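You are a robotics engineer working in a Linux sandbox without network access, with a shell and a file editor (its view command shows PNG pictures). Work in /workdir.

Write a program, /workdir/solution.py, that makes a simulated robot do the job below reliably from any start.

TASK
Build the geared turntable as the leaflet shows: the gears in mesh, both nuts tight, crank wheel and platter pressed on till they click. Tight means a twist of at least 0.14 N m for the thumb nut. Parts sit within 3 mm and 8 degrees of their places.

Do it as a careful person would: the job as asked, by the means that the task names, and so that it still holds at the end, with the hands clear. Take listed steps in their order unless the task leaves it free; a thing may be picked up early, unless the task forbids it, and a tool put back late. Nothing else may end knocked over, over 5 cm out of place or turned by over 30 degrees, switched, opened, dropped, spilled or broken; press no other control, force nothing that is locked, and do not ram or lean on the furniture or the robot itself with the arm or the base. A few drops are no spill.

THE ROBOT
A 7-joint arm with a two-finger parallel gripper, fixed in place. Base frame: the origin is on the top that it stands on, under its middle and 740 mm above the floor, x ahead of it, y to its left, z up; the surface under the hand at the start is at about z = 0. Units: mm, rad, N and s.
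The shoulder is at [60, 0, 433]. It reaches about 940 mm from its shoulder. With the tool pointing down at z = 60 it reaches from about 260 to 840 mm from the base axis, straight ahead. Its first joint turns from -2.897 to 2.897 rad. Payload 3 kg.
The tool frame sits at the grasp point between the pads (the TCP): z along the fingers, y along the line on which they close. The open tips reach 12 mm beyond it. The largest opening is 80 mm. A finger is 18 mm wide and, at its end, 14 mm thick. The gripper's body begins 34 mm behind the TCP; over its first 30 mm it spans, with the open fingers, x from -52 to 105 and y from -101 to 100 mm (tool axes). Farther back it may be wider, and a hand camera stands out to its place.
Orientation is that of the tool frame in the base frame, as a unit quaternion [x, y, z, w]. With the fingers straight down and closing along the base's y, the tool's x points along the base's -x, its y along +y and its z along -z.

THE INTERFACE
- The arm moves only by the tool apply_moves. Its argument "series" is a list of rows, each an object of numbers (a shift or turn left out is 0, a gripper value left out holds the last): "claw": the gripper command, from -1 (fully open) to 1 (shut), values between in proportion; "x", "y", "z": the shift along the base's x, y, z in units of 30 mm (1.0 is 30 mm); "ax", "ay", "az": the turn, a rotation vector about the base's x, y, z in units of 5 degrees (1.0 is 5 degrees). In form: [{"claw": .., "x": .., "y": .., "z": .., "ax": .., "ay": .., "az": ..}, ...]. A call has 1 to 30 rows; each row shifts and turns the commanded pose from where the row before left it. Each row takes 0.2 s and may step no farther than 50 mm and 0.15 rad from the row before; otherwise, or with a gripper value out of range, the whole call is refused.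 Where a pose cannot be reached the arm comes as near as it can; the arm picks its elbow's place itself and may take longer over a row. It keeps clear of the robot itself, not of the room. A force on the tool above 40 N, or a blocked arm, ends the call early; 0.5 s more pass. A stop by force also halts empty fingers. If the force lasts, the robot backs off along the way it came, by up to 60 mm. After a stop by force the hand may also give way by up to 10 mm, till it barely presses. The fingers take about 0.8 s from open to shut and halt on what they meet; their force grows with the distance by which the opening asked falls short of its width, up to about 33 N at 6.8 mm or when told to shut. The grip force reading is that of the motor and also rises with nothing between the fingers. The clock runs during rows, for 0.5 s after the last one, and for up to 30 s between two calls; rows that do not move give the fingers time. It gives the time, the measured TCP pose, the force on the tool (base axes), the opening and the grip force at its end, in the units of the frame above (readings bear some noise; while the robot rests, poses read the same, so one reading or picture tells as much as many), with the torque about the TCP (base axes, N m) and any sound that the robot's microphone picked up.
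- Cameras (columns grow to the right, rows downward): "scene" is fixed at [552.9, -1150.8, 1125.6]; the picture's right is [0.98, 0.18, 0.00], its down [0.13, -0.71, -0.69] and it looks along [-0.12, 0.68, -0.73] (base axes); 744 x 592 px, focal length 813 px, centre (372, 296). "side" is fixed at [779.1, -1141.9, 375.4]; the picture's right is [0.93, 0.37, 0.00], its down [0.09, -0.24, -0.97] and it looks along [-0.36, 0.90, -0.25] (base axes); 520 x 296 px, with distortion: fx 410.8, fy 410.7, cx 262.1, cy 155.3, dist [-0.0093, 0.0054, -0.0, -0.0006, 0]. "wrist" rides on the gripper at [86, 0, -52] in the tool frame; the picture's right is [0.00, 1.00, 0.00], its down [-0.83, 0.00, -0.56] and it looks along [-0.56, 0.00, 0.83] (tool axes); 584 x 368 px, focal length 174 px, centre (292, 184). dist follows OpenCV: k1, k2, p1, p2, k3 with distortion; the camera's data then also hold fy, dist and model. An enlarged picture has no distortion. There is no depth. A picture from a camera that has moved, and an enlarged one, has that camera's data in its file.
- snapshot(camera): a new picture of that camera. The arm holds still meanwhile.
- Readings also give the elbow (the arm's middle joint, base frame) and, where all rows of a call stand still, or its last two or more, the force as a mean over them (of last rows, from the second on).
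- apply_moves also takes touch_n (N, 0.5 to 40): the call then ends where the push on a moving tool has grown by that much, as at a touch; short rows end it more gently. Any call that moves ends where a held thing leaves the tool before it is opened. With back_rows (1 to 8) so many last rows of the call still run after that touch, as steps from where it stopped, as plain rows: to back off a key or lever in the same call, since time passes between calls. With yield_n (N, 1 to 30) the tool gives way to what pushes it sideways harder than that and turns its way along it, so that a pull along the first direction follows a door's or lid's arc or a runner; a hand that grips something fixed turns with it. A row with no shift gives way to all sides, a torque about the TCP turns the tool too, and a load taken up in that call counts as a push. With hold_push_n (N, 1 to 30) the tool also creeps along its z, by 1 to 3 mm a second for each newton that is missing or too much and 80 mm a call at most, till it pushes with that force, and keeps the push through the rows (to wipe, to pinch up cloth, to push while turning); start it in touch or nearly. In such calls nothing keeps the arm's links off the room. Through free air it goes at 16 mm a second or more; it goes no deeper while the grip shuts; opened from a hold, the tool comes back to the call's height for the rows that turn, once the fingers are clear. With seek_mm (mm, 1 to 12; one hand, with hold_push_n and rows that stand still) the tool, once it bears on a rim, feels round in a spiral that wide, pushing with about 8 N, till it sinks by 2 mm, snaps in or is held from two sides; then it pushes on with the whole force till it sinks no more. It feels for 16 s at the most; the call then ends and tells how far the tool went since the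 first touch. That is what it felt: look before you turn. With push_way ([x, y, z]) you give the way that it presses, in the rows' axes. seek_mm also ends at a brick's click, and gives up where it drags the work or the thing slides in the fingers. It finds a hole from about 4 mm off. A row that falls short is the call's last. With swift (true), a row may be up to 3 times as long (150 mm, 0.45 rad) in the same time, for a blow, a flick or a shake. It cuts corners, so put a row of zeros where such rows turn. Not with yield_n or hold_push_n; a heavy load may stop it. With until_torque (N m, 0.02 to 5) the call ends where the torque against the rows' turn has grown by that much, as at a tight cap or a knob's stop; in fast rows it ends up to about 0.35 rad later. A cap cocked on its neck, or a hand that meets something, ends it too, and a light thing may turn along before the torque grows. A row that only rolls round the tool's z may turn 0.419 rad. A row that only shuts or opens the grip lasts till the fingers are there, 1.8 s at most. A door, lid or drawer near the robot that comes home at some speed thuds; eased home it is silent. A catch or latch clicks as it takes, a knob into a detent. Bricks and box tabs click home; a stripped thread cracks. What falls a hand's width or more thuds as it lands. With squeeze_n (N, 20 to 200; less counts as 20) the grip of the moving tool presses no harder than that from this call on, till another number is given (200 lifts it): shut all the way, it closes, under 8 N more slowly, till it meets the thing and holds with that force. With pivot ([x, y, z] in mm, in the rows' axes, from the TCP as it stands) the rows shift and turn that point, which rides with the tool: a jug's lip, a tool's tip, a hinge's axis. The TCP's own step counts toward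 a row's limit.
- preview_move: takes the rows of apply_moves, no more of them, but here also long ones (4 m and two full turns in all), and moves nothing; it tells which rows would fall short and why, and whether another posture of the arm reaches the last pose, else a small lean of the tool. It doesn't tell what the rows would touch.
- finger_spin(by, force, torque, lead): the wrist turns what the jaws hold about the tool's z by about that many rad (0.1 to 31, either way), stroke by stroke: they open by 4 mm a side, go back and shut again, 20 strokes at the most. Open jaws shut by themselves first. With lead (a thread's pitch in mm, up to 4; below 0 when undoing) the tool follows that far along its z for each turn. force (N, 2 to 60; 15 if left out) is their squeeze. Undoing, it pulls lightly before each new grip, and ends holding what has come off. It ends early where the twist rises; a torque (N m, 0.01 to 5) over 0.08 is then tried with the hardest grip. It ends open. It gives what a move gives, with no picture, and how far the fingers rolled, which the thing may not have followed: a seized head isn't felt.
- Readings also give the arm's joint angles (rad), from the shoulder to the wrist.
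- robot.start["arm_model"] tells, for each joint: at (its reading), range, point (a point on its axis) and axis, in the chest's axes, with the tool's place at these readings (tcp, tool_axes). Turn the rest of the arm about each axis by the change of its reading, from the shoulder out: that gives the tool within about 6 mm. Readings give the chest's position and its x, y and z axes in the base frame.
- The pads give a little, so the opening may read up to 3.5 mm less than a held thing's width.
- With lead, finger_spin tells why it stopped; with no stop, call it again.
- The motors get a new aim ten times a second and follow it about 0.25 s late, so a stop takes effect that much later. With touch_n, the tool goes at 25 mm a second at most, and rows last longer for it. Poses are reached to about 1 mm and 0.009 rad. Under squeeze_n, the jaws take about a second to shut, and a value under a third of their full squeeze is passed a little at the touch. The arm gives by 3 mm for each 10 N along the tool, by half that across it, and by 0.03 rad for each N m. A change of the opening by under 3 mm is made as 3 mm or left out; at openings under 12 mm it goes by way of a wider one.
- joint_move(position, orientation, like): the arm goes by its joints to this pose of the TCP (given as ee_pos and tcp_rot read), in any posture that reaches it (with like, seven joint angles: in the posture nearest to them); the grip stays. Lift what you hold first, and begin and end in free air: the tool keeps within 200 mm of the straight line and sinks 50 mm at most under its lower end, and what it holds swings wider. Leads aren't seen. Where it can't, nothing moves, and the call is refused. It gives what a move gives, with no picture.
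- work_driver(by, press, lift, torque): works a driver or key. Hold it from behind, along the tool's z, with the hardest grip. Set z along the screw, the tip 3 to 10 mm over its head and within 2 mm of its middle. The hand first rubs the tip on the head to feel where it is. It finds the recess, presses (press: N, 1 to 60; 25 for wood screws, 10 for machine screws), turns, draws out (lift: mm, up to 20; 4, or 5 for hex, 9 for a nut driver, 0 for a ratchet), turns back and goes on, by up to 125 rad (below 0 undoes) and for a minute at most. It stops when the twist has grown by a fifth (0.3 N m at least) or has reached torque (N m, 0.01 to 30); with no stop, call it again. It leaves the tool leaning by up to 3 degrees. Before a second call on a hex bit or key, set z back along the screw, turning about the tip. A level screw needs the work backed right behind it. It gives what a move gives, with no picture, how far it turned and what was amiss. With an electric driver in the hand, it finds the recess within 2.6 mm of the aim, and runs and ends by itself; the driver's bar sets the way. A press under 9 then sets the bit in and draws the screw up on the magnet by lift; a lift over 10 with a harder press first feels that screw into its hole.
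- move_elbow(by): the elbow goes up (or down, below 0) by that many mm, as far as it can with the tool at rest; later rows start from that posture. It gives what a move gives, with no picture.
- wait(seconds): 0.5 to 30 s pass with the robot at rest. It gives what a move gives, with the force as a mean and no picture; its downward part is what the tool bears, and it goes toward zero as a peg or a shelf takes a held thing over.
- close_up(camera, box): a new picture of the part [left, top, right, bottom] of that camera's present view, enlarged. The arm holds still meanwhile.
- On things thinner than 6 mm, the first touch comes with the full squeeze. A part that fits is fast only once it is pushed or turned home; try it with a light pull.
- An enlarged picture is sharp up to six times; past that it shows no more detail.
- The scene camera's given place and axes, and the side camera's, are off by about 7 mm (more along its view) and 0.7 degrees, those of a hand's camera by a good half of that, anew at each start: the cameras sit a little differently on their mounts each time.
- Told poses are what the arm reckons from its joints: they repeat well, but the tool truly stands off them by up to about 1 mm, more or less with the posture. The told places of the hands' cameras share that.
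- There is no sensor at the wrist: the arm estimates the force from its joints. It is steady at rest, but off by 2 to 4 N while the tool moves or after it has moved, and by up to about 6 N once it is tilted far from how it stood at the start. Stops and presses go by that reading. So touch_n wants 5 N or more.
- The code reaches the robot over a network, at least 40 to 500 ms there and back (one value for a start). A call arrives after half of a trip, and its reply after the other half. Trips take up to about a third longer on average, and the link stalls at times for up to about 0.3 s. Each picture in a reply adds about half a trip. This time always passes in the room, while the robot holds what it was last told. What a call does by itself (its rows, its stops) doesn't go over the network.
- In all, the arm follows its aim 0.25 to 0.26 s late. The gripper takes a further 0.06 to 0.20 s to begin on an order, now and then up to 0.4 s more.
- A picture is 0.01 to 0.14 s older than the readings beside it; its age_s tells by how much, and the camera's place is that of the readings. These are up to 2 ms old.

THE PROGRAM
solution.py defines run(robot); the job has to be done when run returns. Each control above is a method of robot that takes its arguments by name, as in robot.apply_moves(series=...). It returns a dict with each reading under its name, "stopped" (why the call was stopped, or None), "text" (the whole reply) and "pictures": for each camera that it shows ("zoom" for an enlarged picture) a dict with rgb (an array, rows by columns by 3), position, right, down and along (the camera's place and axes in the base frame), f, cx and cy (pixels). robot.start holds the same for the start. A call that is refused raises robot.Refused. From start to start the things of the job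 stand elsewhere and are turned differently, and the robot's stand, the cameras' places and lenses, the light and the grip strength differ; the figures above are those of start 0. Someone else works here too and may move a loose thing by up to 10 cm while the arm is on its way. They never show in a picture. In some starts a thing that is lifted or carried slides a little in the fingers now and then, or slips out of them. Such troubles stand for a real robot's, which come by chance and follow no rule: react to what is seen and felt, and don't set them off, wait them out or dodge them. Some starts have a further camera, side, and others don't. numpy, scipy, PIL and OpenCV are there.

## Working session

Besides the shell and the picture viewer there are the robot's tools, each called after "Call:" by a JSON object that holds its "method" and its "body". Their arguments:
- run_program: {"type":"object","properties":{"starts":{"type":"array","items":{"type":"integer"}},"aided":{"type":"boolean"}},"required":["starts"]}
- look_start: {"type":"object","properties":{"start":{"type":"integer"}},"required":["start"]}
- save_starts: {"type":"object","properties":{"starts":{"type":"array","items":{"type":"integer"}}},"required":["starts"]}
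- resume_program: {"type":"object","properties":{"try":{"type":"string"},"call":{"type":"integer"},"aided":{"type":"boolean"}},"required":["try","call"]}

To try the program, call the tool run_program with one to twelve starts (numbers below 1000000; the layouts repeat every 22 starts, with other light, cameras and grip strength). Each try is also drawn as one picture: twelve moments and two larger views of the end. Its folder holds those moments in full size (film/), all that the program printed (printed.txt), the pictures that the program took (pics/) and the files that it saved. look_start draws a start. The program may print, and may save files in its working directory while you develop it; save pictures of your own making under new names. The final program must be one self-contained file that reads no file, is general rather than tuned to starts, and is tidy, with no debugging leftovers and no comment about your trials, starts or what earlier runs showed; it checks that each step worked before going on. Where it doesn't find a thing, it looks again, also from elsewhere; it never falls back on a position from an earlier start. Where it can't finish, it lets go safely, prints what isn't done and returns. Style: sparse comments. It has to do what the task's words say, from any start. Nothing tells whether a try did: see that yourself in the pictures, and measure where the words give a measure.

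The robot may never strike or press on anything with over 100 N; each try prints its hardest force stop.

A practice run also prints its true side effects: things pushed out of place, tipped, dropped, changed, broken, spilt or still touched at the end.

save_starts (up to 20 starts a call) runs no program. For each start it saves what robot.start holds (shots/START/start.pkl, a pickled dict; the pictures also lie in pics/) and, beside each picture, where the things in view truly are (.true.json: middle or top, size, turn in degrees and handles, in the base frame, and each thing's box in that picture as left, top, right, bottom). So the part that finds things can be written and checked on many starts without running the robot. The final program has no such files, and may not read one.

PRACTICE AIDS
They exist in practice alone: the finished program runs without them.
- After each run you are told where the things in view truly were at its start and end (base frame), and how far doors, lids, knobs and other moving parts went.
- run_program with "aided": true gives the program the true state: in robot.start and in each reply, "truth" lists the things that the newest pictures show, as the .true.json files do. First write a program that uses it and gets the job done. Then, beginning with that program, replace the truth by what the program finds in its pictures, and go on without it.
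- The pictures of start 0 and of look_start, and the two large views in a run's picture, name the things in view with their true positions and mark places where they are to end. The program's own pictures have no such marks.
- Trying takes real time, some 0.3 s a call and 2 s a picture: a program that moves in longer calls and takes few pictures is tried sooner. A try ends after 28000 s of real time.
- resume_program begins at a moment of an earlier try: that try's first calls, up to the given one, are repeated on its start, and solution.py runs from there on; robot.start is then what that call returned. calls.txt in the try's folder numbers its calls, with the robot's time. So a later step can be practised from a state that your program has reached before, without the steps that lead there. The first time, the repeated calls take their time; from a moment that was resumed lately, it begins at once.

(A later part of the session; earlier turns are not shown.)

View /workdir/pics/leaf.png

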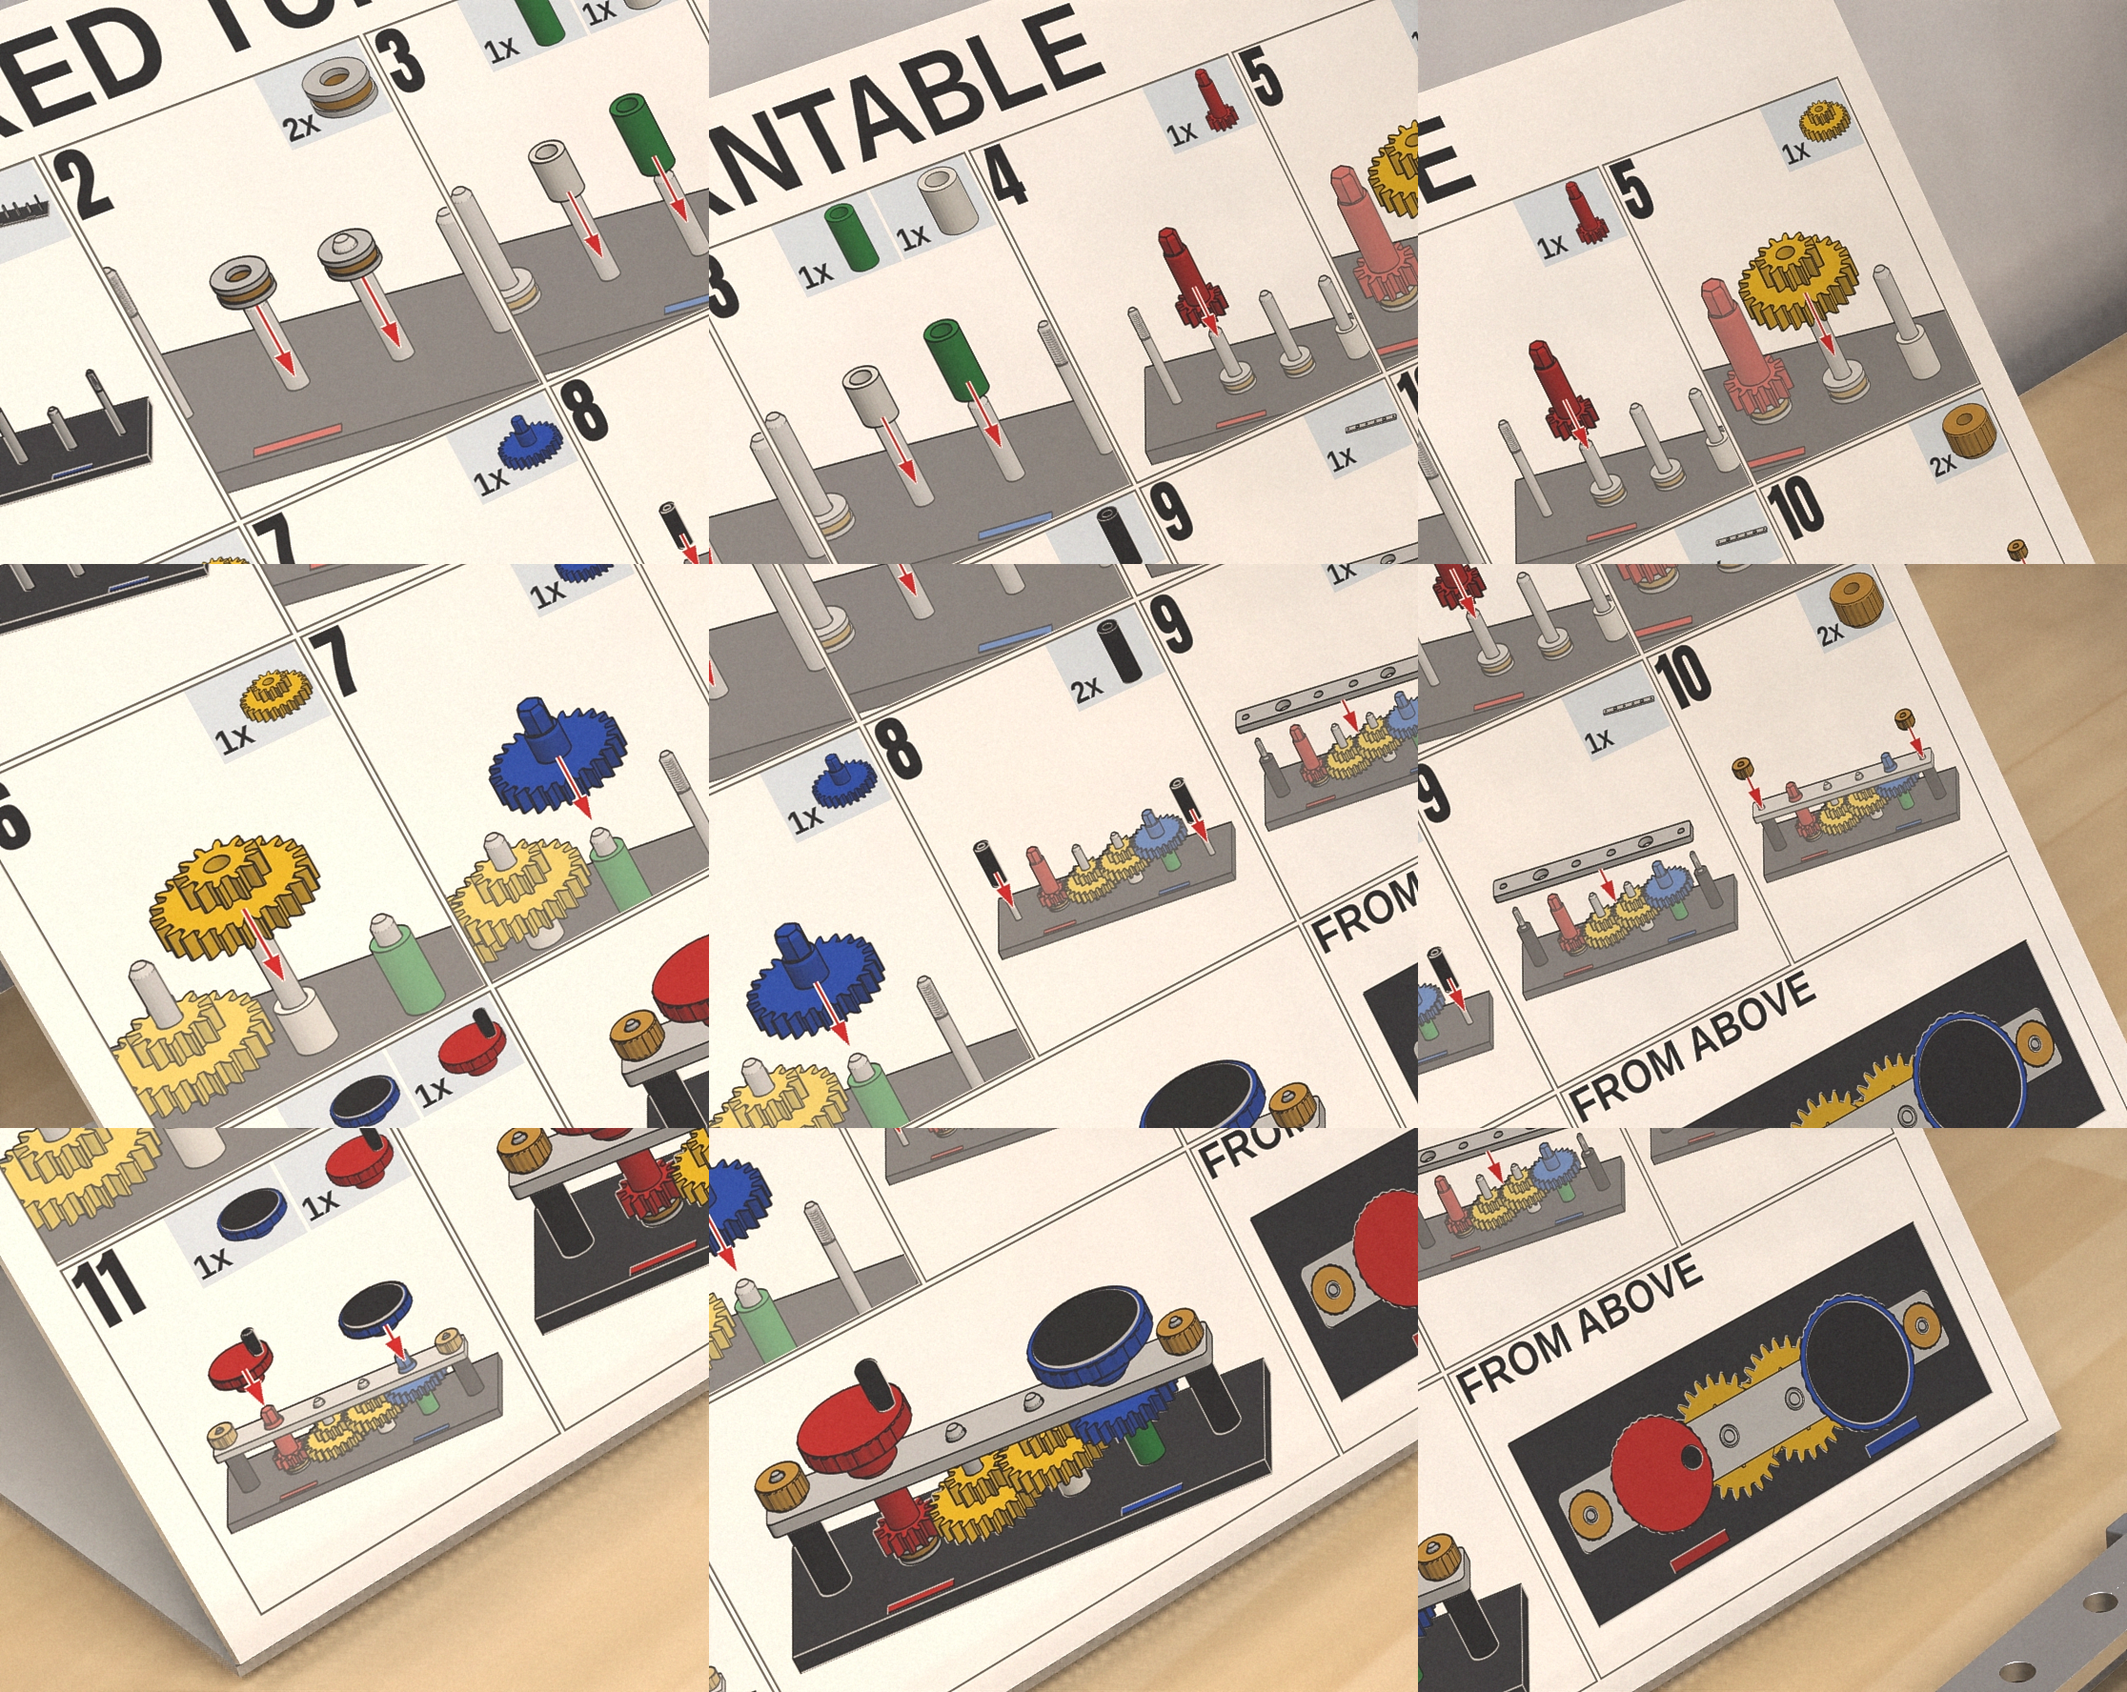

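View /workdir/runs/004_start9/base.png

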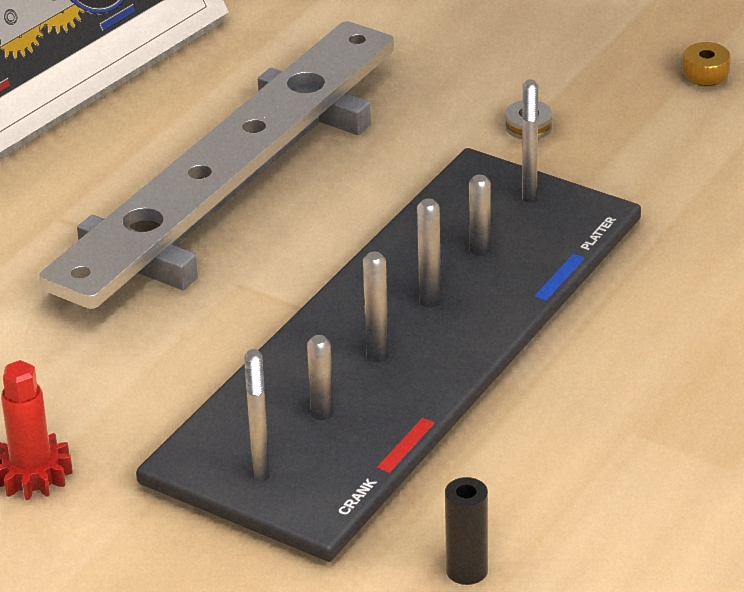

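View /workdir/runs/004_start9/film.png

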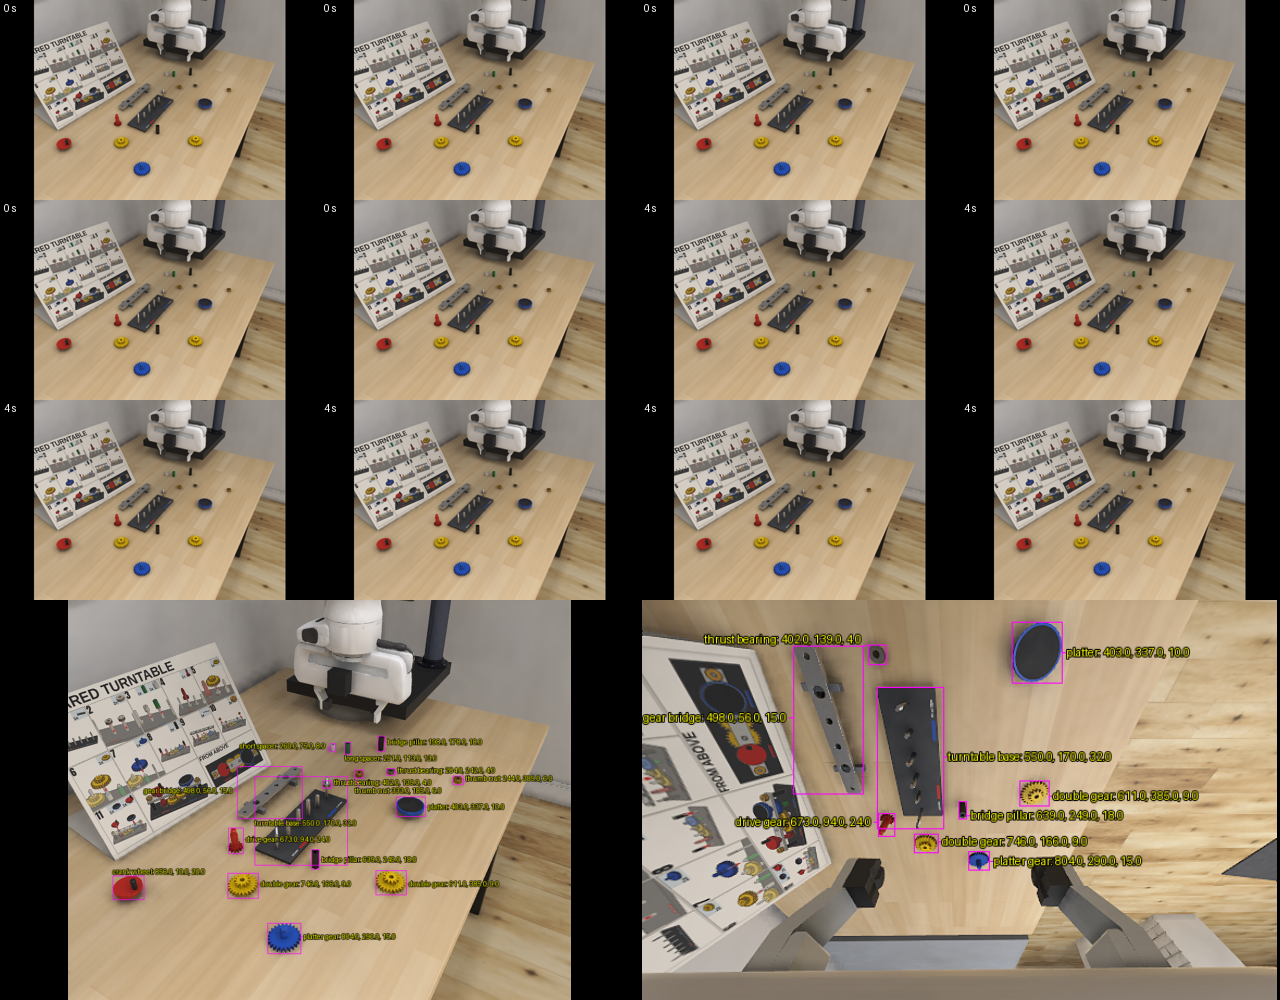

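```bash
cd /workdir; python3 - <<'E'
import json,pickle,glob
import numpy as np
for s in range(22):
    T={}
    for f in glob.glob(f'/workdir/shots/{s}/pics/*.true.json'):
        for x in json.load(open(f))['things']:
            T[(x['name'],tuple(x['centre']))]=x
    st=pickle.load(open(f'/workdir/shots/{s}/start.pkl','rb'))
    print(s,st['ee_pos'],[(x['name'],x['centre'],x['yaw']) for x in T.values() if x['name'] in('turntable base','leaflet','parts rest','gear bridge')])
    r=[(round(np.hypot(*x['centre'][:2])),x['name']) for x in T.values() if x['name']!='leaflet']
    print('     ',len(T),min(r),max(r), set(x['name'] for x in T.values())-{'thrust bearing','bridge pillar','short spacer','long spacer','drive gear','double gear','platter gear','gear bridge','thumb nut','crank wheel','platter','turntable base','leaflet'})
E
```

```text
0 [483.2, 49.1, 297.7] [('gear bridge', [597.0, -166.0, 15.0], -35.0), ('leaflet', [655.0, 35.0, 133.0], -51.0)]
      16 (323, 'double gear') (882, 'platter') set()
1 [457.7, -160.0, 312.1] [('gear bridge', [567.0, -114.0, 15.0], -49.0), ('turntable base', [516.0, -191.0, 32.0], -45.0)]
      16 (265, 'platter gear') (879, 'platter') set()
2 [465.4, -136.8, 288.7] [('gear bridge', [653.0, 154.0, 15.0], -127.0), ('parts rest', [653.0, 154.0, 6.0], -127.0)]
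      16 (289, 'thrust bearing') (816, 'platter gear') {'parts rest'}
3 [426.7, -211.4, 309.6] [('gear bridge', [616.0, -118.0, 15.0], -39.0), ('turntable base', [516.0, -191.0, 32.0], -45.0)]
      16 (255, 'double gear') (888, 'platter') set()
4 [485.1, 5.7, 284.7] [('gear bridge', [599.0, -93.0, 15.0], -41.0), ('parts rest', [599.0, -93.0, 6.0], -41.0)]
      16 (257, 'crank wheel') (806, 'thrust bearing') {'parts rest'}
5 [432.2, -54.4, 344.8] [('gear bridge', [523.0, 245.0, 15.0], 12.0), ('turntable base', [500.0, 130.0, 32.0], 0.0)]
      16 (306, 'crank wheel') (885, 'thumb nut') set()
6 [551.7, -94.7, 249.8] [('gear bridge', [518.0, 347.0, 15.0], -14.0), ('turntable base', [550.0, 230.0, 32.0], 0.0)]
      16 (274, 'drive gear') (885, 'bridge pillar') set()
7 [121.0, 499.0, 343.0] [('gear bridge', [455.0, 369.0, 15.0], -153.0), ('turntable base', [339.0, 438.0, 32.0], -135.0)]
      16 (263, 'thumb nut') (840, 'double gear') set()
8 [107.1, 436.2, 269.5] [('gear bridge', [538.0, 227.0, 15.0], -137.0)]
      15 (323, 'thumb nut') (903, 'crank wheel') set()
9 [505.1, 241.3, 255.9] [('gear bridge', [498.0, 56.0, 15.0], 179.0), ('turntable base', [550.0, 170.0, 32.0], 180.0)]
      16 (266, 'bridge pillar') (856, 'crank wheel') set()
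10 [269.9, 466.5, 313.7] [('gear bridge', [494.0, 384.0, 15.0], -7.0), ('leaflet', [469.0, 544.0, 133.0], -3.0)]
      16 (359, 'double gear') (865, 'thrust bearing') set()
11 [506.7, 239.3, 279.5] [('gear bridge', [422.0, 373.0, 15.0], -22.0), ('turntable base', [450.0, 230.0, 32.0], 0.0)]
      16 (256, 'double gear') (800, 'bridge pillar') set()
12 [6.9, 485.5, 303.5] [('gear bridge', [52.0, 501.0, 15.0], 86.0), ('leaflet', [-145.0, 551.0, 133.0], 81.0)]
      16 (272, 'double gear') (806, 'thrust bearing') set()
13 [547.3, 60.2, 251.5] [('gear bridge', [401.0, 308.0, 15.0], 1.0), ('turntable base', [450.0, 180.0, 32.0], 0.0)]
      16 (224, 'double gear') (848, 'platter') set()
14 [444.3, -195.1, 334.1] [('gear bridge', [610.0, -90.0, 15.0], -20.0), ('turntable base', [516.0, -191.0, 32.0], -45.0)]
      16 (267, 'double gear') (846, 'platter') set()
15 [493.1, 62.6, 324.4] [('gear bridge', [630.0, -169.0, 15.0], -51.0), ('leaflet', [620.0, 133.0, 133.0], -46.0)]
      16 (259, 'platter gear') (838, 'bridge pillar') set()
16 [59.0, 536.8, 300.1] [('gear bridge', [58.0, 568.0, 15.0], 33.0), ('parts rest', [58.0, 568.0, 6.0], 33.0)]
      16 (255, 'double gear') (867, 'bridge pillar') {'parts rest'}
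17 [484.3, -24.4, 316.5] [('gear bridge', [459.0, 289.0, 15.0], 8.0), ('turntable base', [500.0, 180.0, 32.0], 0.0)]
      16 (260, 'platter gear') (859, 'thumb nut') set()
18 [238.0, 342.6, 277.6] [('gear bridge', [430.0, 332.0, 15.0], 1.0), ('parts rest', [430.0, 332.0, 6.0], 1.0)]
      16 (356, 'double gear') (832, 'long spacer') {'parts rest'}
19 [447.8, 336.5, 325.4] [('gear bridge', [511.0, 351.0, 15.0], 20.0), ('leaflet', [454.0, 544.0, 133.0], 9.0)]
      16 (311, 'double gear') (889, 'platter') set()
20 [228.6, 405.7, 253.8] [('gear bridge', [491.0, 362.0, 15.0], 1.0), ('leaflet', [387.0, 524.0, 133.0], 1.0)]
      16 (253, 'double gear') (855, 'thumb nut') set()
21 [362.3, 322.2, 244.7] [('gear bridge', [459.0, 322.0, 15.0], 0.0), ('parts rest', [459.0, 322.0, 6.0], 0.0)]
      16 (243, 'crank wheel') (816, 'platter') {'parts rest'}
```

```bash
cd /workdir; python3 - <<'E'
import json,pickle,glob
import numpy as np
for s in range(22):
    T=json.load(open(f'/workdir/shots/{s}/pics/000_scene.true.json'))['things']
    r=sorted([(round(np.hypot(x['centre'][0]-60,x['centre'][1])),x['name'],x['centre'][:2]) for x in T if x['name']!='leaflet'])
    P=[x for x in T if x['name'] not in('leaflet','gear bridge','parts rest','turntable base')]
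    g=min((round(np.hypot(a['centre'][0]-b['centre'][0],a['centre'][1]-b['centre'][1])-a['size'][0]/2-b['size'][0]/2),a['name'],b['name']) for a in P for b in P if a is not b)
    print(s,r[0],[x[:2] for x in r if x[0]>750],g)
E
cat > solution.py <<'E'
import numpy as np, time
from scipy.spatial.transform import Rotation as Rot
def run(robot):
    def show(tag,r,t0):
        print(tag,'real %.1f'%(time.time()-t0),list(r.get('pictures',{})),r['text'].replace('\n',' | '))
    def ap(tag,rows,**k):
        t0=time.time(); r=robot.apply_moves(series=rows,**k); show(tag,r,t0); return r
    print([m for m in dir(robot) if not m.startswith('_')])
    ap('a',[{'x':-1}]*3)
    ap('b',[{'x':0}])
    ap('c',[{'x':0.01}])
    ap('d',[{'x':0.01}])
    ap('e',[{'x':-0.02}])
    ap('f',[{'y':1.0,'z':-1,'az':1}]*3+[{}]*2)
    t0=time.time(); r=robot.wait(seconds=1); show('wait',r,t0)
    t0=time.time(); r=robot.joint_move(position=[550,300,200],orientation=[0,1,0,0]); show('jm',r,t0)
    t0=time.time(); r=robot.joint_move(position=[550.5,300,200],orientation=[0,1,0,0]); show('jm',r,t0)
    t0=time.time(); r=robot.snapshot(camera='wrist'); show('snap',r,t0)
    t0=time.time(); r=robot.close_up(camera='wrist',box=[240,200,340,300]); show('cu',r,t0)
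    ap('g',[{'claw':0.0}])
    ap('h',[{'claw':1.0}])
    t0=time.time(); r=robot.close_up(camera='wrist',box=[240,220,340,320]); show('cu',r,t0)
    ap('i',[{'claw':0.5}])
    t0=time.time(); r=robot.preview_move(series=[{'x':300/30,'z':-190/30}]); show('pv',r,t0); print(r.keys())
    t0=time.time(); r=robot.preview_move(series=[{'x':200/30,'z':-190/30}]); show('pv',r,t0); print(r.keys())
E
```

```text
0 (266, 'drive gear', [325.0, 25.0]) [(829, 'platter')] (33, 'bridge pillar', 'thrust bearing')
1 (212, 'platter gear', [242.0, 109.0]) [(778, 'bridge pillar'), (787, 'thrust bearing'), (829, 'platter')] (24, 'double gear', 'long spacer')
2 (230, 'thrust bearing', [285.0, 50.0]) [(760, 'platter gear'), (763, 'double gear')] (28, 'platter', 'thumb nut')
3 (196, 'double gear', [253.0, 33.0]) [(779, 'short spacer'), (786, 'long spacer'), (834, 'platter')] (33, 'bridge pillar', 'thumb nut')
4 (197, 'crank wheel', [256.0, 20.0]) [(752, 'thrust bearing')] (32, 'thrust bearing', 'thumb nut')
5 (248, 'crank wheel', [298.0, 68.0]) [(829, 'thumb nut')] (40, 'bridge pillar', 'thumb nut')
6 (219, 'drive gear', [254.0, 102.0]) [(752, 'thumb nut'), (757, 'platter'), (830, 'bridge pillar')] (32, 'double gear', 'drive gear')
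7 (252, 'platter', [279.0, 124.0]) [(777, 'crank wheel'), (797, 'double gear')] (32, 'bridge pillar', 'thumb nut')
8 (267, 'thumb nut', [301.0, 116.0]) [(761, 'double gear'), (827, 'drive gear'), (848, 'crank wheel')] (28, 'thrust bearing', 'thumb nut')
9 (214, 'short spacer', [260.0, 75.0]) [(796, 'crank wheel'), (799, 'platter gear')] (25, 'long spacer', 'short spacer')
10 (317, 'double gear', [264.0, 243.0]) [(762, 'platter'), (792, 'thumb nut'), (813, 'thrust bearing')] (37, 'double gear', 'platter gear')
11 (199, 'double gear', [244.0, 76.0]) [] (23, 'thumb nut', 'thumb nut')
12 (267, 'double gear', [53.0, 267.0]) [(760, 'bridge pillar'), (789, 'thrust bearing'), (792, 'bridge pillar')] (28, 'short spacer', 'thumb nut')
13 (164, 'double gear', [224.0, -12.0]) [(794, 'platter')] (37, 'bridge pillar', 'thrust bearing')
14 (228, 'double gear', [191.0, -186.0]) [(793, 'platter')] (26, 'thrust bearing', 'thumb nut')
15 (202, 'platter gear', [249.0, 71.0]) [(772, 'thrust bearing'), (784, 'bridge pillar')] (24, 'bridge pillar', 'long spacer')
16 (268, 'double gear', [-27.0, 254.0]) [(795, 'platter'), (837, 'bridge pillar')] (29, 'bridge pillar', 'long spacer')
17 (200, 'platter gear', [260.0, -9.0]) [(802, 'thumb nut')] (32, 'bridge pillar', 'short spacer')
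18 (304, 'double gear', [313.0, 169.0]) [(752, 'thrust bearing'), (772, 'long spacer'), (774, 'bridge pillar')] (28, 'drive gear', 'thumb nut')
19 (255, 'double gear', [292.0, 107.0]) [(771, 'thumb nut'), (831, 'platter')] (44, 'long spacer', 'thumb nut')
20 (202, 'double gear', [223.0, 119.0]) [(798, 'thumb nut')] (41, 'bridge pillar', 'short spacer')
21 (204, 'crank wheel', [176.0, 168.0]) [(761, 'platter')] (28, 'drive gear', 'platter gear')
```

Call:
{"method": "run_program", "body": {"starts": [9]}}

```text
start 9: the program ran to its end; ended at 14 s after 17 calls; force stops 0; side effects: none; picture: runs/005_start9/film.png
truly, at the start (base frame, mm): thrust bearing middle [284.0, 242.0, 4.0], turned 8.0 degrees; bridge pillar middle [198.0, 178.0, 18.0], turned -99.0 degrees; thrust bearing middle [402.0, 139.0, 4.0], turned -89.0 degrees; bridge pillar middle [639.0, 249.0, 18.0], turned -175.0 degrees; short spacer middle [260.0, 75.0, 8.0], turned -173.0 degrees; long spacer middle [251.0, 113.0, 13.0], turned 26.0 degrees; drive gear middle [673.0, 94.0, 24.0], turned 121.0 degrees; double gear middle [746.0, 166.0, 9.0], turned 10.0 degrees; double gear middle [611.0, 385.0, 9.0], turned 159.0 degrees; platter gear middle [804.0, 290.0, 15.0], turned 159.0 degrees; gear bridge middle [498.0, 56.0, 15.0], turned 179.0 degrees; thumb nut middle [333.0, 185.0, 6.0], turned 11.0 degrees; thumb nut middle [244.0, 389.0, 6.0], turned 54.0 degrees; crank wheel middle [856.0, 10.0, 20.0], turned 97.0 degrees; platter middle [403.0, 337.0, 10.0], turned -12.0 degrees; turntable base middle [550.0, 170.0, 32.0], turned 180.0 degrees
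truly, at the end (base frame, mm): thrust bearing middle [284.0, 242.0, 4.0], turned 8.0 degrees; bridge pillar middle [198.0, 178.0, 18.0], turned -99.0 degrees; thrust bearing middle [402.0, 139.0, 4.0], turned -89.0 degrees; bridge pillar middle [639.0, 249.0, 18.0], turned -175.0 degrees; short spacer middle [260.0, 75.0, 8.0], turned -173.0 degrees; long spacer middle [251.0, 113.0, 13.0], turned 26.0 degrees; drive gear middle [673.0, 94.0, 24.0], turned 121.0 degrees; double gear middle [746.0, 166.0, 9.0], turned 10.0 degrees; double gear middle [611.0, 385.0, 9.0], turned 159.0 degrees; platter gear middle [804.0, 290.0, 15.0], turned 159.0 degrees; gear bridge middle [498.0, 56.0, 15.0], turned 179.0 degrees; thumb nut middle [333.0, 185.0, 6.0], turned 11.0 degrees; thumb nut middle [244.0, 389.0, 6.0], turned 54.0 degrees; crank wheel middle [856.0, 10.0, 20.0], turned 97.0 degrees; platter middle [403.0, 337.0, 10.0], turned -12.0 degrees; turntable base middle [550.0, 170.0, 32.0], turned 180.0 degrees
.459] | elbow: [226.0, 128.2, 683.1] | chest position: [0.2, -0.0, 433.1] | chest axes: [[1.0, -0.0001, 0.0], [0.0001, 1.0, 0.0], [0.0, 0.0, 1.0]]
jm real 0.3 [] time: 9.4 | ee_pos: [550.1, 299.9, 200.1] | tcp_rot: [0.0, 1.0, -0.002, 0.0] | wrist_force: [0.5, -0.4, -1.3] | torque: [-0.05, 0.1, 0.02] | gripper_width: 80.0 | grasp_force: 0.1 | joint angles: [0.724, 0.445, -0.171, 2.126, 0.129, 0.581, 0.461] | elbow: [226.0, 128.2, 683.1] | chest position: [0.2, -0.0, 433.1] | chest axes: [[1.0, 0.0, 0.0], [0.0, 1.0, 0.0], [0.0, 0.0, 1.0]]
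snap real 0.3 ['wrist'] taken
cu real 0.3 ['zoom'] 3.68 times; it has an f, cx and cy of its own
g real 0.5 [] time: 10.8 | ee_pos: [550.1, 299.9, 200.1] | tcp_rot: [0.0, 1.0, -0.002, 0.0] | wrist_force: [0.5, -0.4, -1.3] | mean force: [0.5, -0.38, -1.29] | torque: [-0.07, 0.11, 0.02] | gripper_width: 40.0 | grasp_force: 0.0 | joint angles: [0.724, 0.445, -0.171, 2.126, 0.129, 0.581, 0.461] | elbow: [226.0, 128.2, 683.1] | joints allow a turn about the tool's z of: [2.094, -4.887] | chest position: [0.2, -0.0, 433.1] | chest axes: [[1.0, 0.0, 0.0], [0.0, 1.0, 0.0], [0.0, 0.0, 1.0]]
h real 0.7 [] time: 12.4 | ee_pos: [550.1, 299.9, 200.0] | tcp_rot: [0.0, 1.0, -0.002, 0.0] | wrist_force: [0.5, -0.4, -1.3] | mean force: [0.49, -0.41, -1.29] | torque: [-0.05, 0.11, 0.01] | gripper_width: 0.0 | grasp_force: 22.8 | joint angles: [0.724, 0.445, -0.171, 2.126, 0.129, 0.581, 0.461] | elbow: [226.0, 128.2, 683.1] | joints allow a turn about the tool's z of: [2.094, -4.887] | chest position: [0.2, -0.0, 433.1] | chest axes: [[1.0, 0.0, 0.0], [0.0, 1.0, 0.0], [0.0, 0.0, 1.0]]
cu real 0.3 ['zoom'] 3.68 times; it has an f, cx and cy of its own
i real 0.4 [] time: 13.5 | ee_pos: [550.1, 299.9, 200.0] | tcp_rot: [0.0, 1.0, -0.002, 0.0] | wrist_force: [0.5, -0.3, -1.3] | mean force: [0.51, -0.4, -1.3] | torque: [-0.07, 0.11, 0.01] | gripper_width: 20.0 | grasp_force: 0.0 | joint angles: [0.724, 0.445, -0.171, 2.126, 0.129, 0.581, 0.461] | elbow: [226.0, 128.2, 683.1] | joints allow a turn about the tool's z of: [2.094, -4.887] | chest position: [0.2, -0.0, 433.1] | chest axes: [[1.0, 0.0, 0.0], [0.0, 1.0, 0.0], [0.0, 0.0, 1.0]]
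pv real 0.2 [] would fall short: row 1 (row 1: the arm is stretched; short by 76.0 mm and 0.0 rad; no clear posture reaches the last pose from here)
dict_keys(['stopped', 'text', 'would fall short', 'pictures'])
pv real 0.1 [] every row is in reach
dict_keys(['stopped', 'text', 'every row is in reach', 'pictures'])
```

```bash
cd /workdir; cat runs/005_start9/printed.txt | sed 's/| chest position.*//' | head -12; ls runs/005_start9/pics
```

```text
['Refused', 'start']
a real 0.5 [] time: 1.2 | ee_pos: [414.7, 241.2, 255.4] | tcp_rot: [0.0, 1.0, 0.0, 0.001] | wrist_force: [1.0, -1.5, -1.0] | torque: [0.19, 0.22, -0.03] | gripper_width: 80.0 | grasp_force: 0.1 | joint angles: [0.538, -0.026, 0.061, 2.634, 0.0, 0.531, 0.599] | elbow: [121.0, 42.1, 750.9] | joints allow a turn about the tool's z of: [1.396, -4.189] 
b real 0.3 [] time: 1.9 | ee_pos: [414.6, 241.1, 255.7] | tcp_rot: [0.0, 1.0, 0.0, 0.0] | wrist_force: [1.5, -1.1, -0.4] | mean force: [1.42, -1.12, -0.38] | torque: [0.19, 0.26, -0.06] | gripper_width: 80.0 | grasp_force: 0.1 | joint angles: [0.538, -0.026, 0.061, 2.632, 0.003, 0.536, 0.595] | elbow: [121.0, 42.1, 750.9] | joints allow a turn about the tool's z of: [1.396, -4.189] 
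c real 0.3 [] time: 2.7 | ee_pos: [414.7, 241.1, 255.7] | tcp_rot: [0.0, 1.0, 0.0, 0.0] | wrist_force: [1.5, -1.0, -0.4] | torque: [0.18, 0.25, -0.06] | gripper_width: 80.0 | grasp_force: 0.0 | joint angles: [0.538, -0.026, 0.061, 2.632, 0.003, 0.536, 0.595] | elbow: [121.0, 42.1, 750.9] | joints allow a turn about the tool's z of: [1.396, -4.189] 
d real 0.3 [] time: 3.5 | ee_pos: [416.0, 240.9, 255.5] | tcp_rot: [0.0, 1.0, 0.0, 0.0] | wrist_force: [0.6, -0.4, -0.3] | torque: [0.06, 0.05, 0.04] | gripper_width: 80.0 | grasp_force: 0.0 | joint angles: [0.536, -0.023, 0.059, 2.63, 0.002, 0.536, 0.593] | elbow: [122.0, 42.0, 751.0] | joints allow a turn about the tool's z of: [1.396, -4.189] 
e real 0.3 [] time: 4.2 | ee_pos: [414.5, 241.1, 255.4] | tcp_rot: [0.0, 1.0, 0.0, 0.0] | wrist_force: [0.5, -0.4, -1.7] | torque: [0.05, -0.02, 0.03] | gripper_width: 80.0 | grasp_force: 0.1 | joint angles: [0.536, -0.026, 0.061, 2.634, 0.002, 0.534, 0.595] | elbow: [121.0, 41.8, 751.0] | joints allow a turn about the tool's z of: [1.396, -4.189] 
f real 0.6 [] time: 5.8 | ee_pos: [415.1, 331.1, 165.6] | tcp_rot: [-0.13, 0.992, 0.001, 0.0] | wrist_force: [-0.4, -1.3, -0.7] | mean force: [0.35, -0.51, -0.89] | torque: [0.11, 0.01, 0.02] | gripper_width: 80.0 | grasp_force: 0.0 | joint angles: [0.62, 0.347, 0.115, 2.435, -0.105, 0.363, 0.565] | elbow: [205.1, 115.1, 702.3] | joints allow a turn about the tool's z of: [2.269, -4.887] 
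wait real 0.7 [] time: 7.4 | ee_pos: [415.0, 331.1, 165.5] | tcp_rot: [-0.13, 0.992, 0.001, 0.0] | wrist_force: [-0.3, -1.2, -0.7] | mean force: [-0.35, -1.32, -0.72] | torque: [0.08, 0.01, 0.02] | gripper_width: 80.0 | grasp_force: 0.0 | joint angles: [0.62, 0.347, 0.113, 2.435, -0.105, 0.363, 0.565] | elbow: [205.1, 115.1, 702.3] 
jm real 0.5 [] time: 8.7 | ee_pos: [550.6, 299.8, 200.4] | tcp_rot: [0.0, 1.0, -0.001, -0.001] | wrist_force: [0.5, -0.8, -0.6] | torque: [-0.03, 0.16, -0.06] | gripper_width: 80.0 | grasp_force: 0.1 | joint angles: [0.724, 0.445, -0.171, 2.124, 0.133, 0.586, 0.459] | elbow: [226.0, 128.2, 683.1] 
jm real 0.3 [] time: 9.4 | ee_pos: [550.1, 299.9, 200.1] | tcp_rot: [0.0, 1.0, -0.002, 0.0] | wrist_force: [0.5, -0.4, -1.3] | torque: [-0.05, 0.1, 0.02] | gripper_width: 80.0 | grasp_force: 0.1 | joint angles: [0.724, 0.445, -0.171, 2.126, 0.129, 0.581, 0.461] | elbow: [226.0, 128.2, 683.1] 
snap real 0.3 ['wrist'] taken
cu real 0.3 ['zoom'] 3.68 times; it has an f, cx and cy of its own
000_scene.json
000_scene.png
000_side.json
000_side.png
000_wrist.json
000_wrist.png
011_wrist.json
011_wrist.png
012_zoom.json
012_zoom.png
016_zoom.json
016_zoom.png
```

```bash
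mkdir -p /workdir/dev; cd /workdir; cat > solution.py <<'E'
import numpy as np, time, pickle
from scipy.spatial.transform import Rotation as Rot
DOWN=Rot.from_quat([0,1,0,0])
def run(robot):
    T={}
    for t in robot.start['truth']: T.setdefault(t['name'],[]).append(t)
    shots=[]
    def go(p,yaw,lean=0):
        R=Rot.from_euler('z',yaw,degrees=True)*Rot.from_euler('y',lean,degrees=True)*DOWN
        try:
            robot.joint_move(position=[float(v) for v in p],orientation=list(R.as_quat()))
        except robot.Refused as e:
            print('refused',p,yaw,e); return None
        return robot.wait(seconds=0.5)
    def look(tag,P,rad,r):
        if r is None: return
        R=Rot.from_quat(r['tcp_rot']).as_matrix()
        c=np.array(r['ee_pos'])+R@[86.5,0,-52]
        d=R.T@(np.array(P,float)-c)
        z=d@[-.5622,0,.827]
        u=292+174.5*d[1]/z; v=184+174.5*(d@[-.827,0,-.5622])/z
        h=max(174.5*rad/z,30.7); w=h*584/368
        box=[max(0,u-w),max(0,v-h),min(584,u+w),min(368,v+h)]
        p=robot.close_up(camera='wrist',box=[int(round(b)) for b in box])['pictures']['zoom']
        shots.append((tag,P,r['ee_pos'],r['tcp_rot'],p))
        print(len(shots),tag,box,p['f'],p['cx'],p['cy'])
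    for name,i,rad in [('thrust bearing',1,15),('thumb nut',0,15),('platter',0,40),('double gear',1,32),('bridge pillar',1,25),('drive gear',0,30),('platter gear',0,32),('crank wheel',0,34),('long spacer',0,20),('short spacer',0,20)]:
        P=np.array(T[name][i]['centre'])
        far=np.hypot(P[0]-60,P[1])>740
        for dx,z in [(0,100),(-25,P[2]+45)]:
            if far: dx-=90
            r=go([P[0]+dx,P[1],max(z,70)],0)
            look(name,P,rad,r)
        go([P[0]+dx,P[1],140],0)
    for yaw in (-90,-45,0,45,90,135):
        r=go([550,170,130],yaw)
        look('base',[550,170,30],95,r)
        for x in (-90,-54,-18,18,54,90):
            if yaw in(-90,0,90): look('post',[550+x,170,35],35,r)
    r=go([498,90,110],-90)
    look('bridge',[498,56,18],75,r)
    pickle.dump(shots,open('shots.pkl','wb'))
E
```

```text
(no output)
```

Call:
{"method": "run_program", "body": {"starts": [9], "aided": true}}

```text
start 9: the program ran to its end; ended at 99 s after 116 calls; force stops 0; side effects: none; picture: runs/006_start9/film.png
truly, at the start (base frame, mm): thrust bearing middle [284.0, 242.0, 4.0], turned 8.0 degrees; bridge pillar middle [198.0, 178.0, 18.0], turned -99.0 degrees; thrust bearing middle [402.0, 139.0, 4.0], turned -89.0 degrees; bridge pillar middle [639.0, 249.0, 18.0], turned -175.0 degrees; short spacer middle [260.0, 75.0, 8.0], turned -173.0 degrees; long spacer middle [251.0, 113.0, 13.0], turned 26.0 degrees; drive gear middle [673.0, 94.0, 24.0], turned 121.0 degrees; double gear middle [746.0, 166.0, 9.0], turned 10.0 degrees; double gear middle [611.0, 385.0, 9.0], turned 159.0 degrees; platter gear middle [804.0, 290.0, 15.0], turned 159.0 degrees; gear bridge middle [498.0, 56.0, 15.0], turned 179.0 degrees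; thumb nut middle [333.0, 185.0, 6.0], turned 11.0 degrees; thumb nut middle [244.0, 389.0, 6.0], turned 54.0 degrees; crank wheel middle [856.0, 10.0, 20.0], turned 97.0 degrees; platter middle [403.0, 337.0, 10.0], turned -12.0 degrees; turntable base middle [550.0, 170.0, 32.0], turned 180.0 degrees
truly, at the end (base frame, mm): thrust bearing middle [284.0, 242.0, 4.0], turned 8.0 degrees; bridge pillar middle [198.0, 178.0, 18.0], turned -99.0 degrees; thrust bearing middle [402.0, 139.0, 4.0], turned -89.0 degrees; bridge pillar middle [639.0, 249.0, 18.0], turned -175.0 degrees; short spacer middle [260.0, 75.0, 8.0], turned -173.0 degrees; long spacer middle [251.0, 113.0, 13.0], turned 26.0 degrees; drive gear middle [673.0, 94.0, 24.0], turned 121.0 degrees; double gear middle [746.0, 166.0, 9.0], turned 10.0 degrees; double gear middle [611.0, 385.0, 9.0], turned 159.0 degrees; platter gear middle [804.0, 290.0, 15.0], turned 159.0 degrees; gear bridge middle [498.0, 56.0, 15.0], turned 179.0 degrees; thumb nut middle [333.0, 185.0, 6.0], turned 11.0 degrees; thumb nut middle [244.0, 389.0, 6.0], turned 54.0 degrees; crank wheel middle [856.0, 10.0, 20.0], turned 97.0 degrees; platter middle [403.0, 337.0, 10.0], turned -12.0 degrees; parts rest middle [498.0, 56.0, 6.0], turned 179.0 degrees
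.float64(265.36573886623955)] 338.0 291.0 211.1
29 post [np.float64(211.39875810741245), np.float64(8.549498385902126), np.float64(373.2428355573708), np.float64(110.53343760094438)] 629.2 292.0 631.0
30 post [np.float64(223.11025305522068), np.float64(71.0187005252927), np.float64(361.61837577759), np.float64(158.29779155582682)] 733.3 289.9 476.0
31 post [np.float64(231.8700375763625), np.float64(117.74345704761231), np.float64(352.92369048768035), np.float64(194.0238410739222)] 842.4 289.6 319.1
32 post [np.float64(238.6691289339456), np.float64(154.00986148819413), np.float64(346.17512727030294), np.float64(221.75336728918643)] 944.5 289.3 162.4
33 post [np.float64(243.72274128514502), np.float64(182.73837361750532), np.float64(341.1618717199276), np.float64(244.1383736175053)] 1050.8 289.0 6.4
34 post [np.float64(243.73922921085037), np.float64(203.62099755343448), np.float64(341.17835964563295), np.float64(265.0209975534345)] 1050.8 289.0 -120.0
35 base [np.float64(140.43316428227314), np.float64(74.5162505526788), np.float64(443.0655568036265), np.float64(265.2161143332576)] 336.4 293.0 211.0
36 base [np.float64(140.99868436589517), np.float64(75.48520408454932), np.float64(442.68266592647353), np.float64(265.5874390405302)] 336.3 292.0 210.0
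37 post [np.float64(327.15116029061863), np.float64(137.37136499479908), np.float64(441.02779040459205), np.float64(209.12924150497412)] 892.1 -178.2 240.2
38 post [np.float64(290.24732351241045), np.float64(137.30266968348263), np.float64(404.1148404141525), np.float64(209.0548036215667)] 892.1 10.9 240.2
39 post [np.float64(253.34939287287924), np.float64(137.23398536625427), np.float64(367.20779802088055), np.float64(208.98037765129618)] 892.1 200.0 240.2
40 post [np.float64(216.45736695429912), np.float64(137.16531204047504), np.float64(330.30666180670005), np.float64(208.90596359130302)] 892.1 389.1 240.2
41 post [np.float64(179.571244339398), np.float64(137.09664970350673), np.float64(293.4114303539889), np.float64(208.8315614387284)] 892.1 575.7 240.2
42 post [np.float64(142.69102361135722), np.float64(137.02799835271196), np.float64(256.52210224557865), np.float64(208.75717119071453)] 892.1 762.2 240.2
43 base [np.float64(141.060666448626), np.float64(75.18336582434644), np.float64(442.6987590889387), np.float64(265.2566844744065)] 337.5 292.0 211.1
44 bridge [np.float64(180.71412228908628), np.float64(131.4473012957117), np.float64(403.38286833399036), np.float64(271.75911387195265)] 455.5 292.0 138.3
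```

```bash
cd /workdir; cat > dev/sheet.py <<'E'
import sys
from PIL import Image, ImageDraw
def sheet(files,out,cols=4,scale=1.0):
    ims=[Image.open(f).convert('RGB') if isinstance(f,str) else Image.fromarray(f) for f in files]
    w=int(max(i.width for i in ims)*scale);h=int(max(i.height for i in ims)*scale)
    rows=(len(ims)+cols-1)//cols
    S=Image.new('RGB',(w*cols,h*rows))
    for k,i in enumerate(ims):
        if scale!=1: i=i.resize((int(i.width*scale),int(i.height*scale)),Image.LANCZOS)
        d=ImageDraw.Draw(i); t=files[k].split('/')[-1][:-4] if isinstance(files[k],str) else str(k)
        d.rectangle([0,0,6*len(t)+4,12],fill=(0,0,0)); d.text((2,0),t,fill=(255,255,0))
        S.paste(i,((k%cols)*w,(k//cols)*h))
    S.save(out)
if __name__=='__main__':
    sheet(sys.argv[4:],sys.argv[1],int(sys.argv[2]),float(sys.argv[3]))
E
python3 dev/sheet.py pics/a.png 4 0.9 $(ls runs/006_start9/pics/*zoom.png | head -20); python3 dev/sheet.py pics/b.png 4 0.75 $(ls runs/006_start9/pics/*zoom.png | tail -n +21); grep refused runs/006_start9/printed.txt
```

```text
refused [np.float64(235.0), np.float64(75.0), 70] 0 it found no way there; nothing moved
refused [np.float64(235.0), np.float64(75.0), 140] 0 it found no way there; nothing moved
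```

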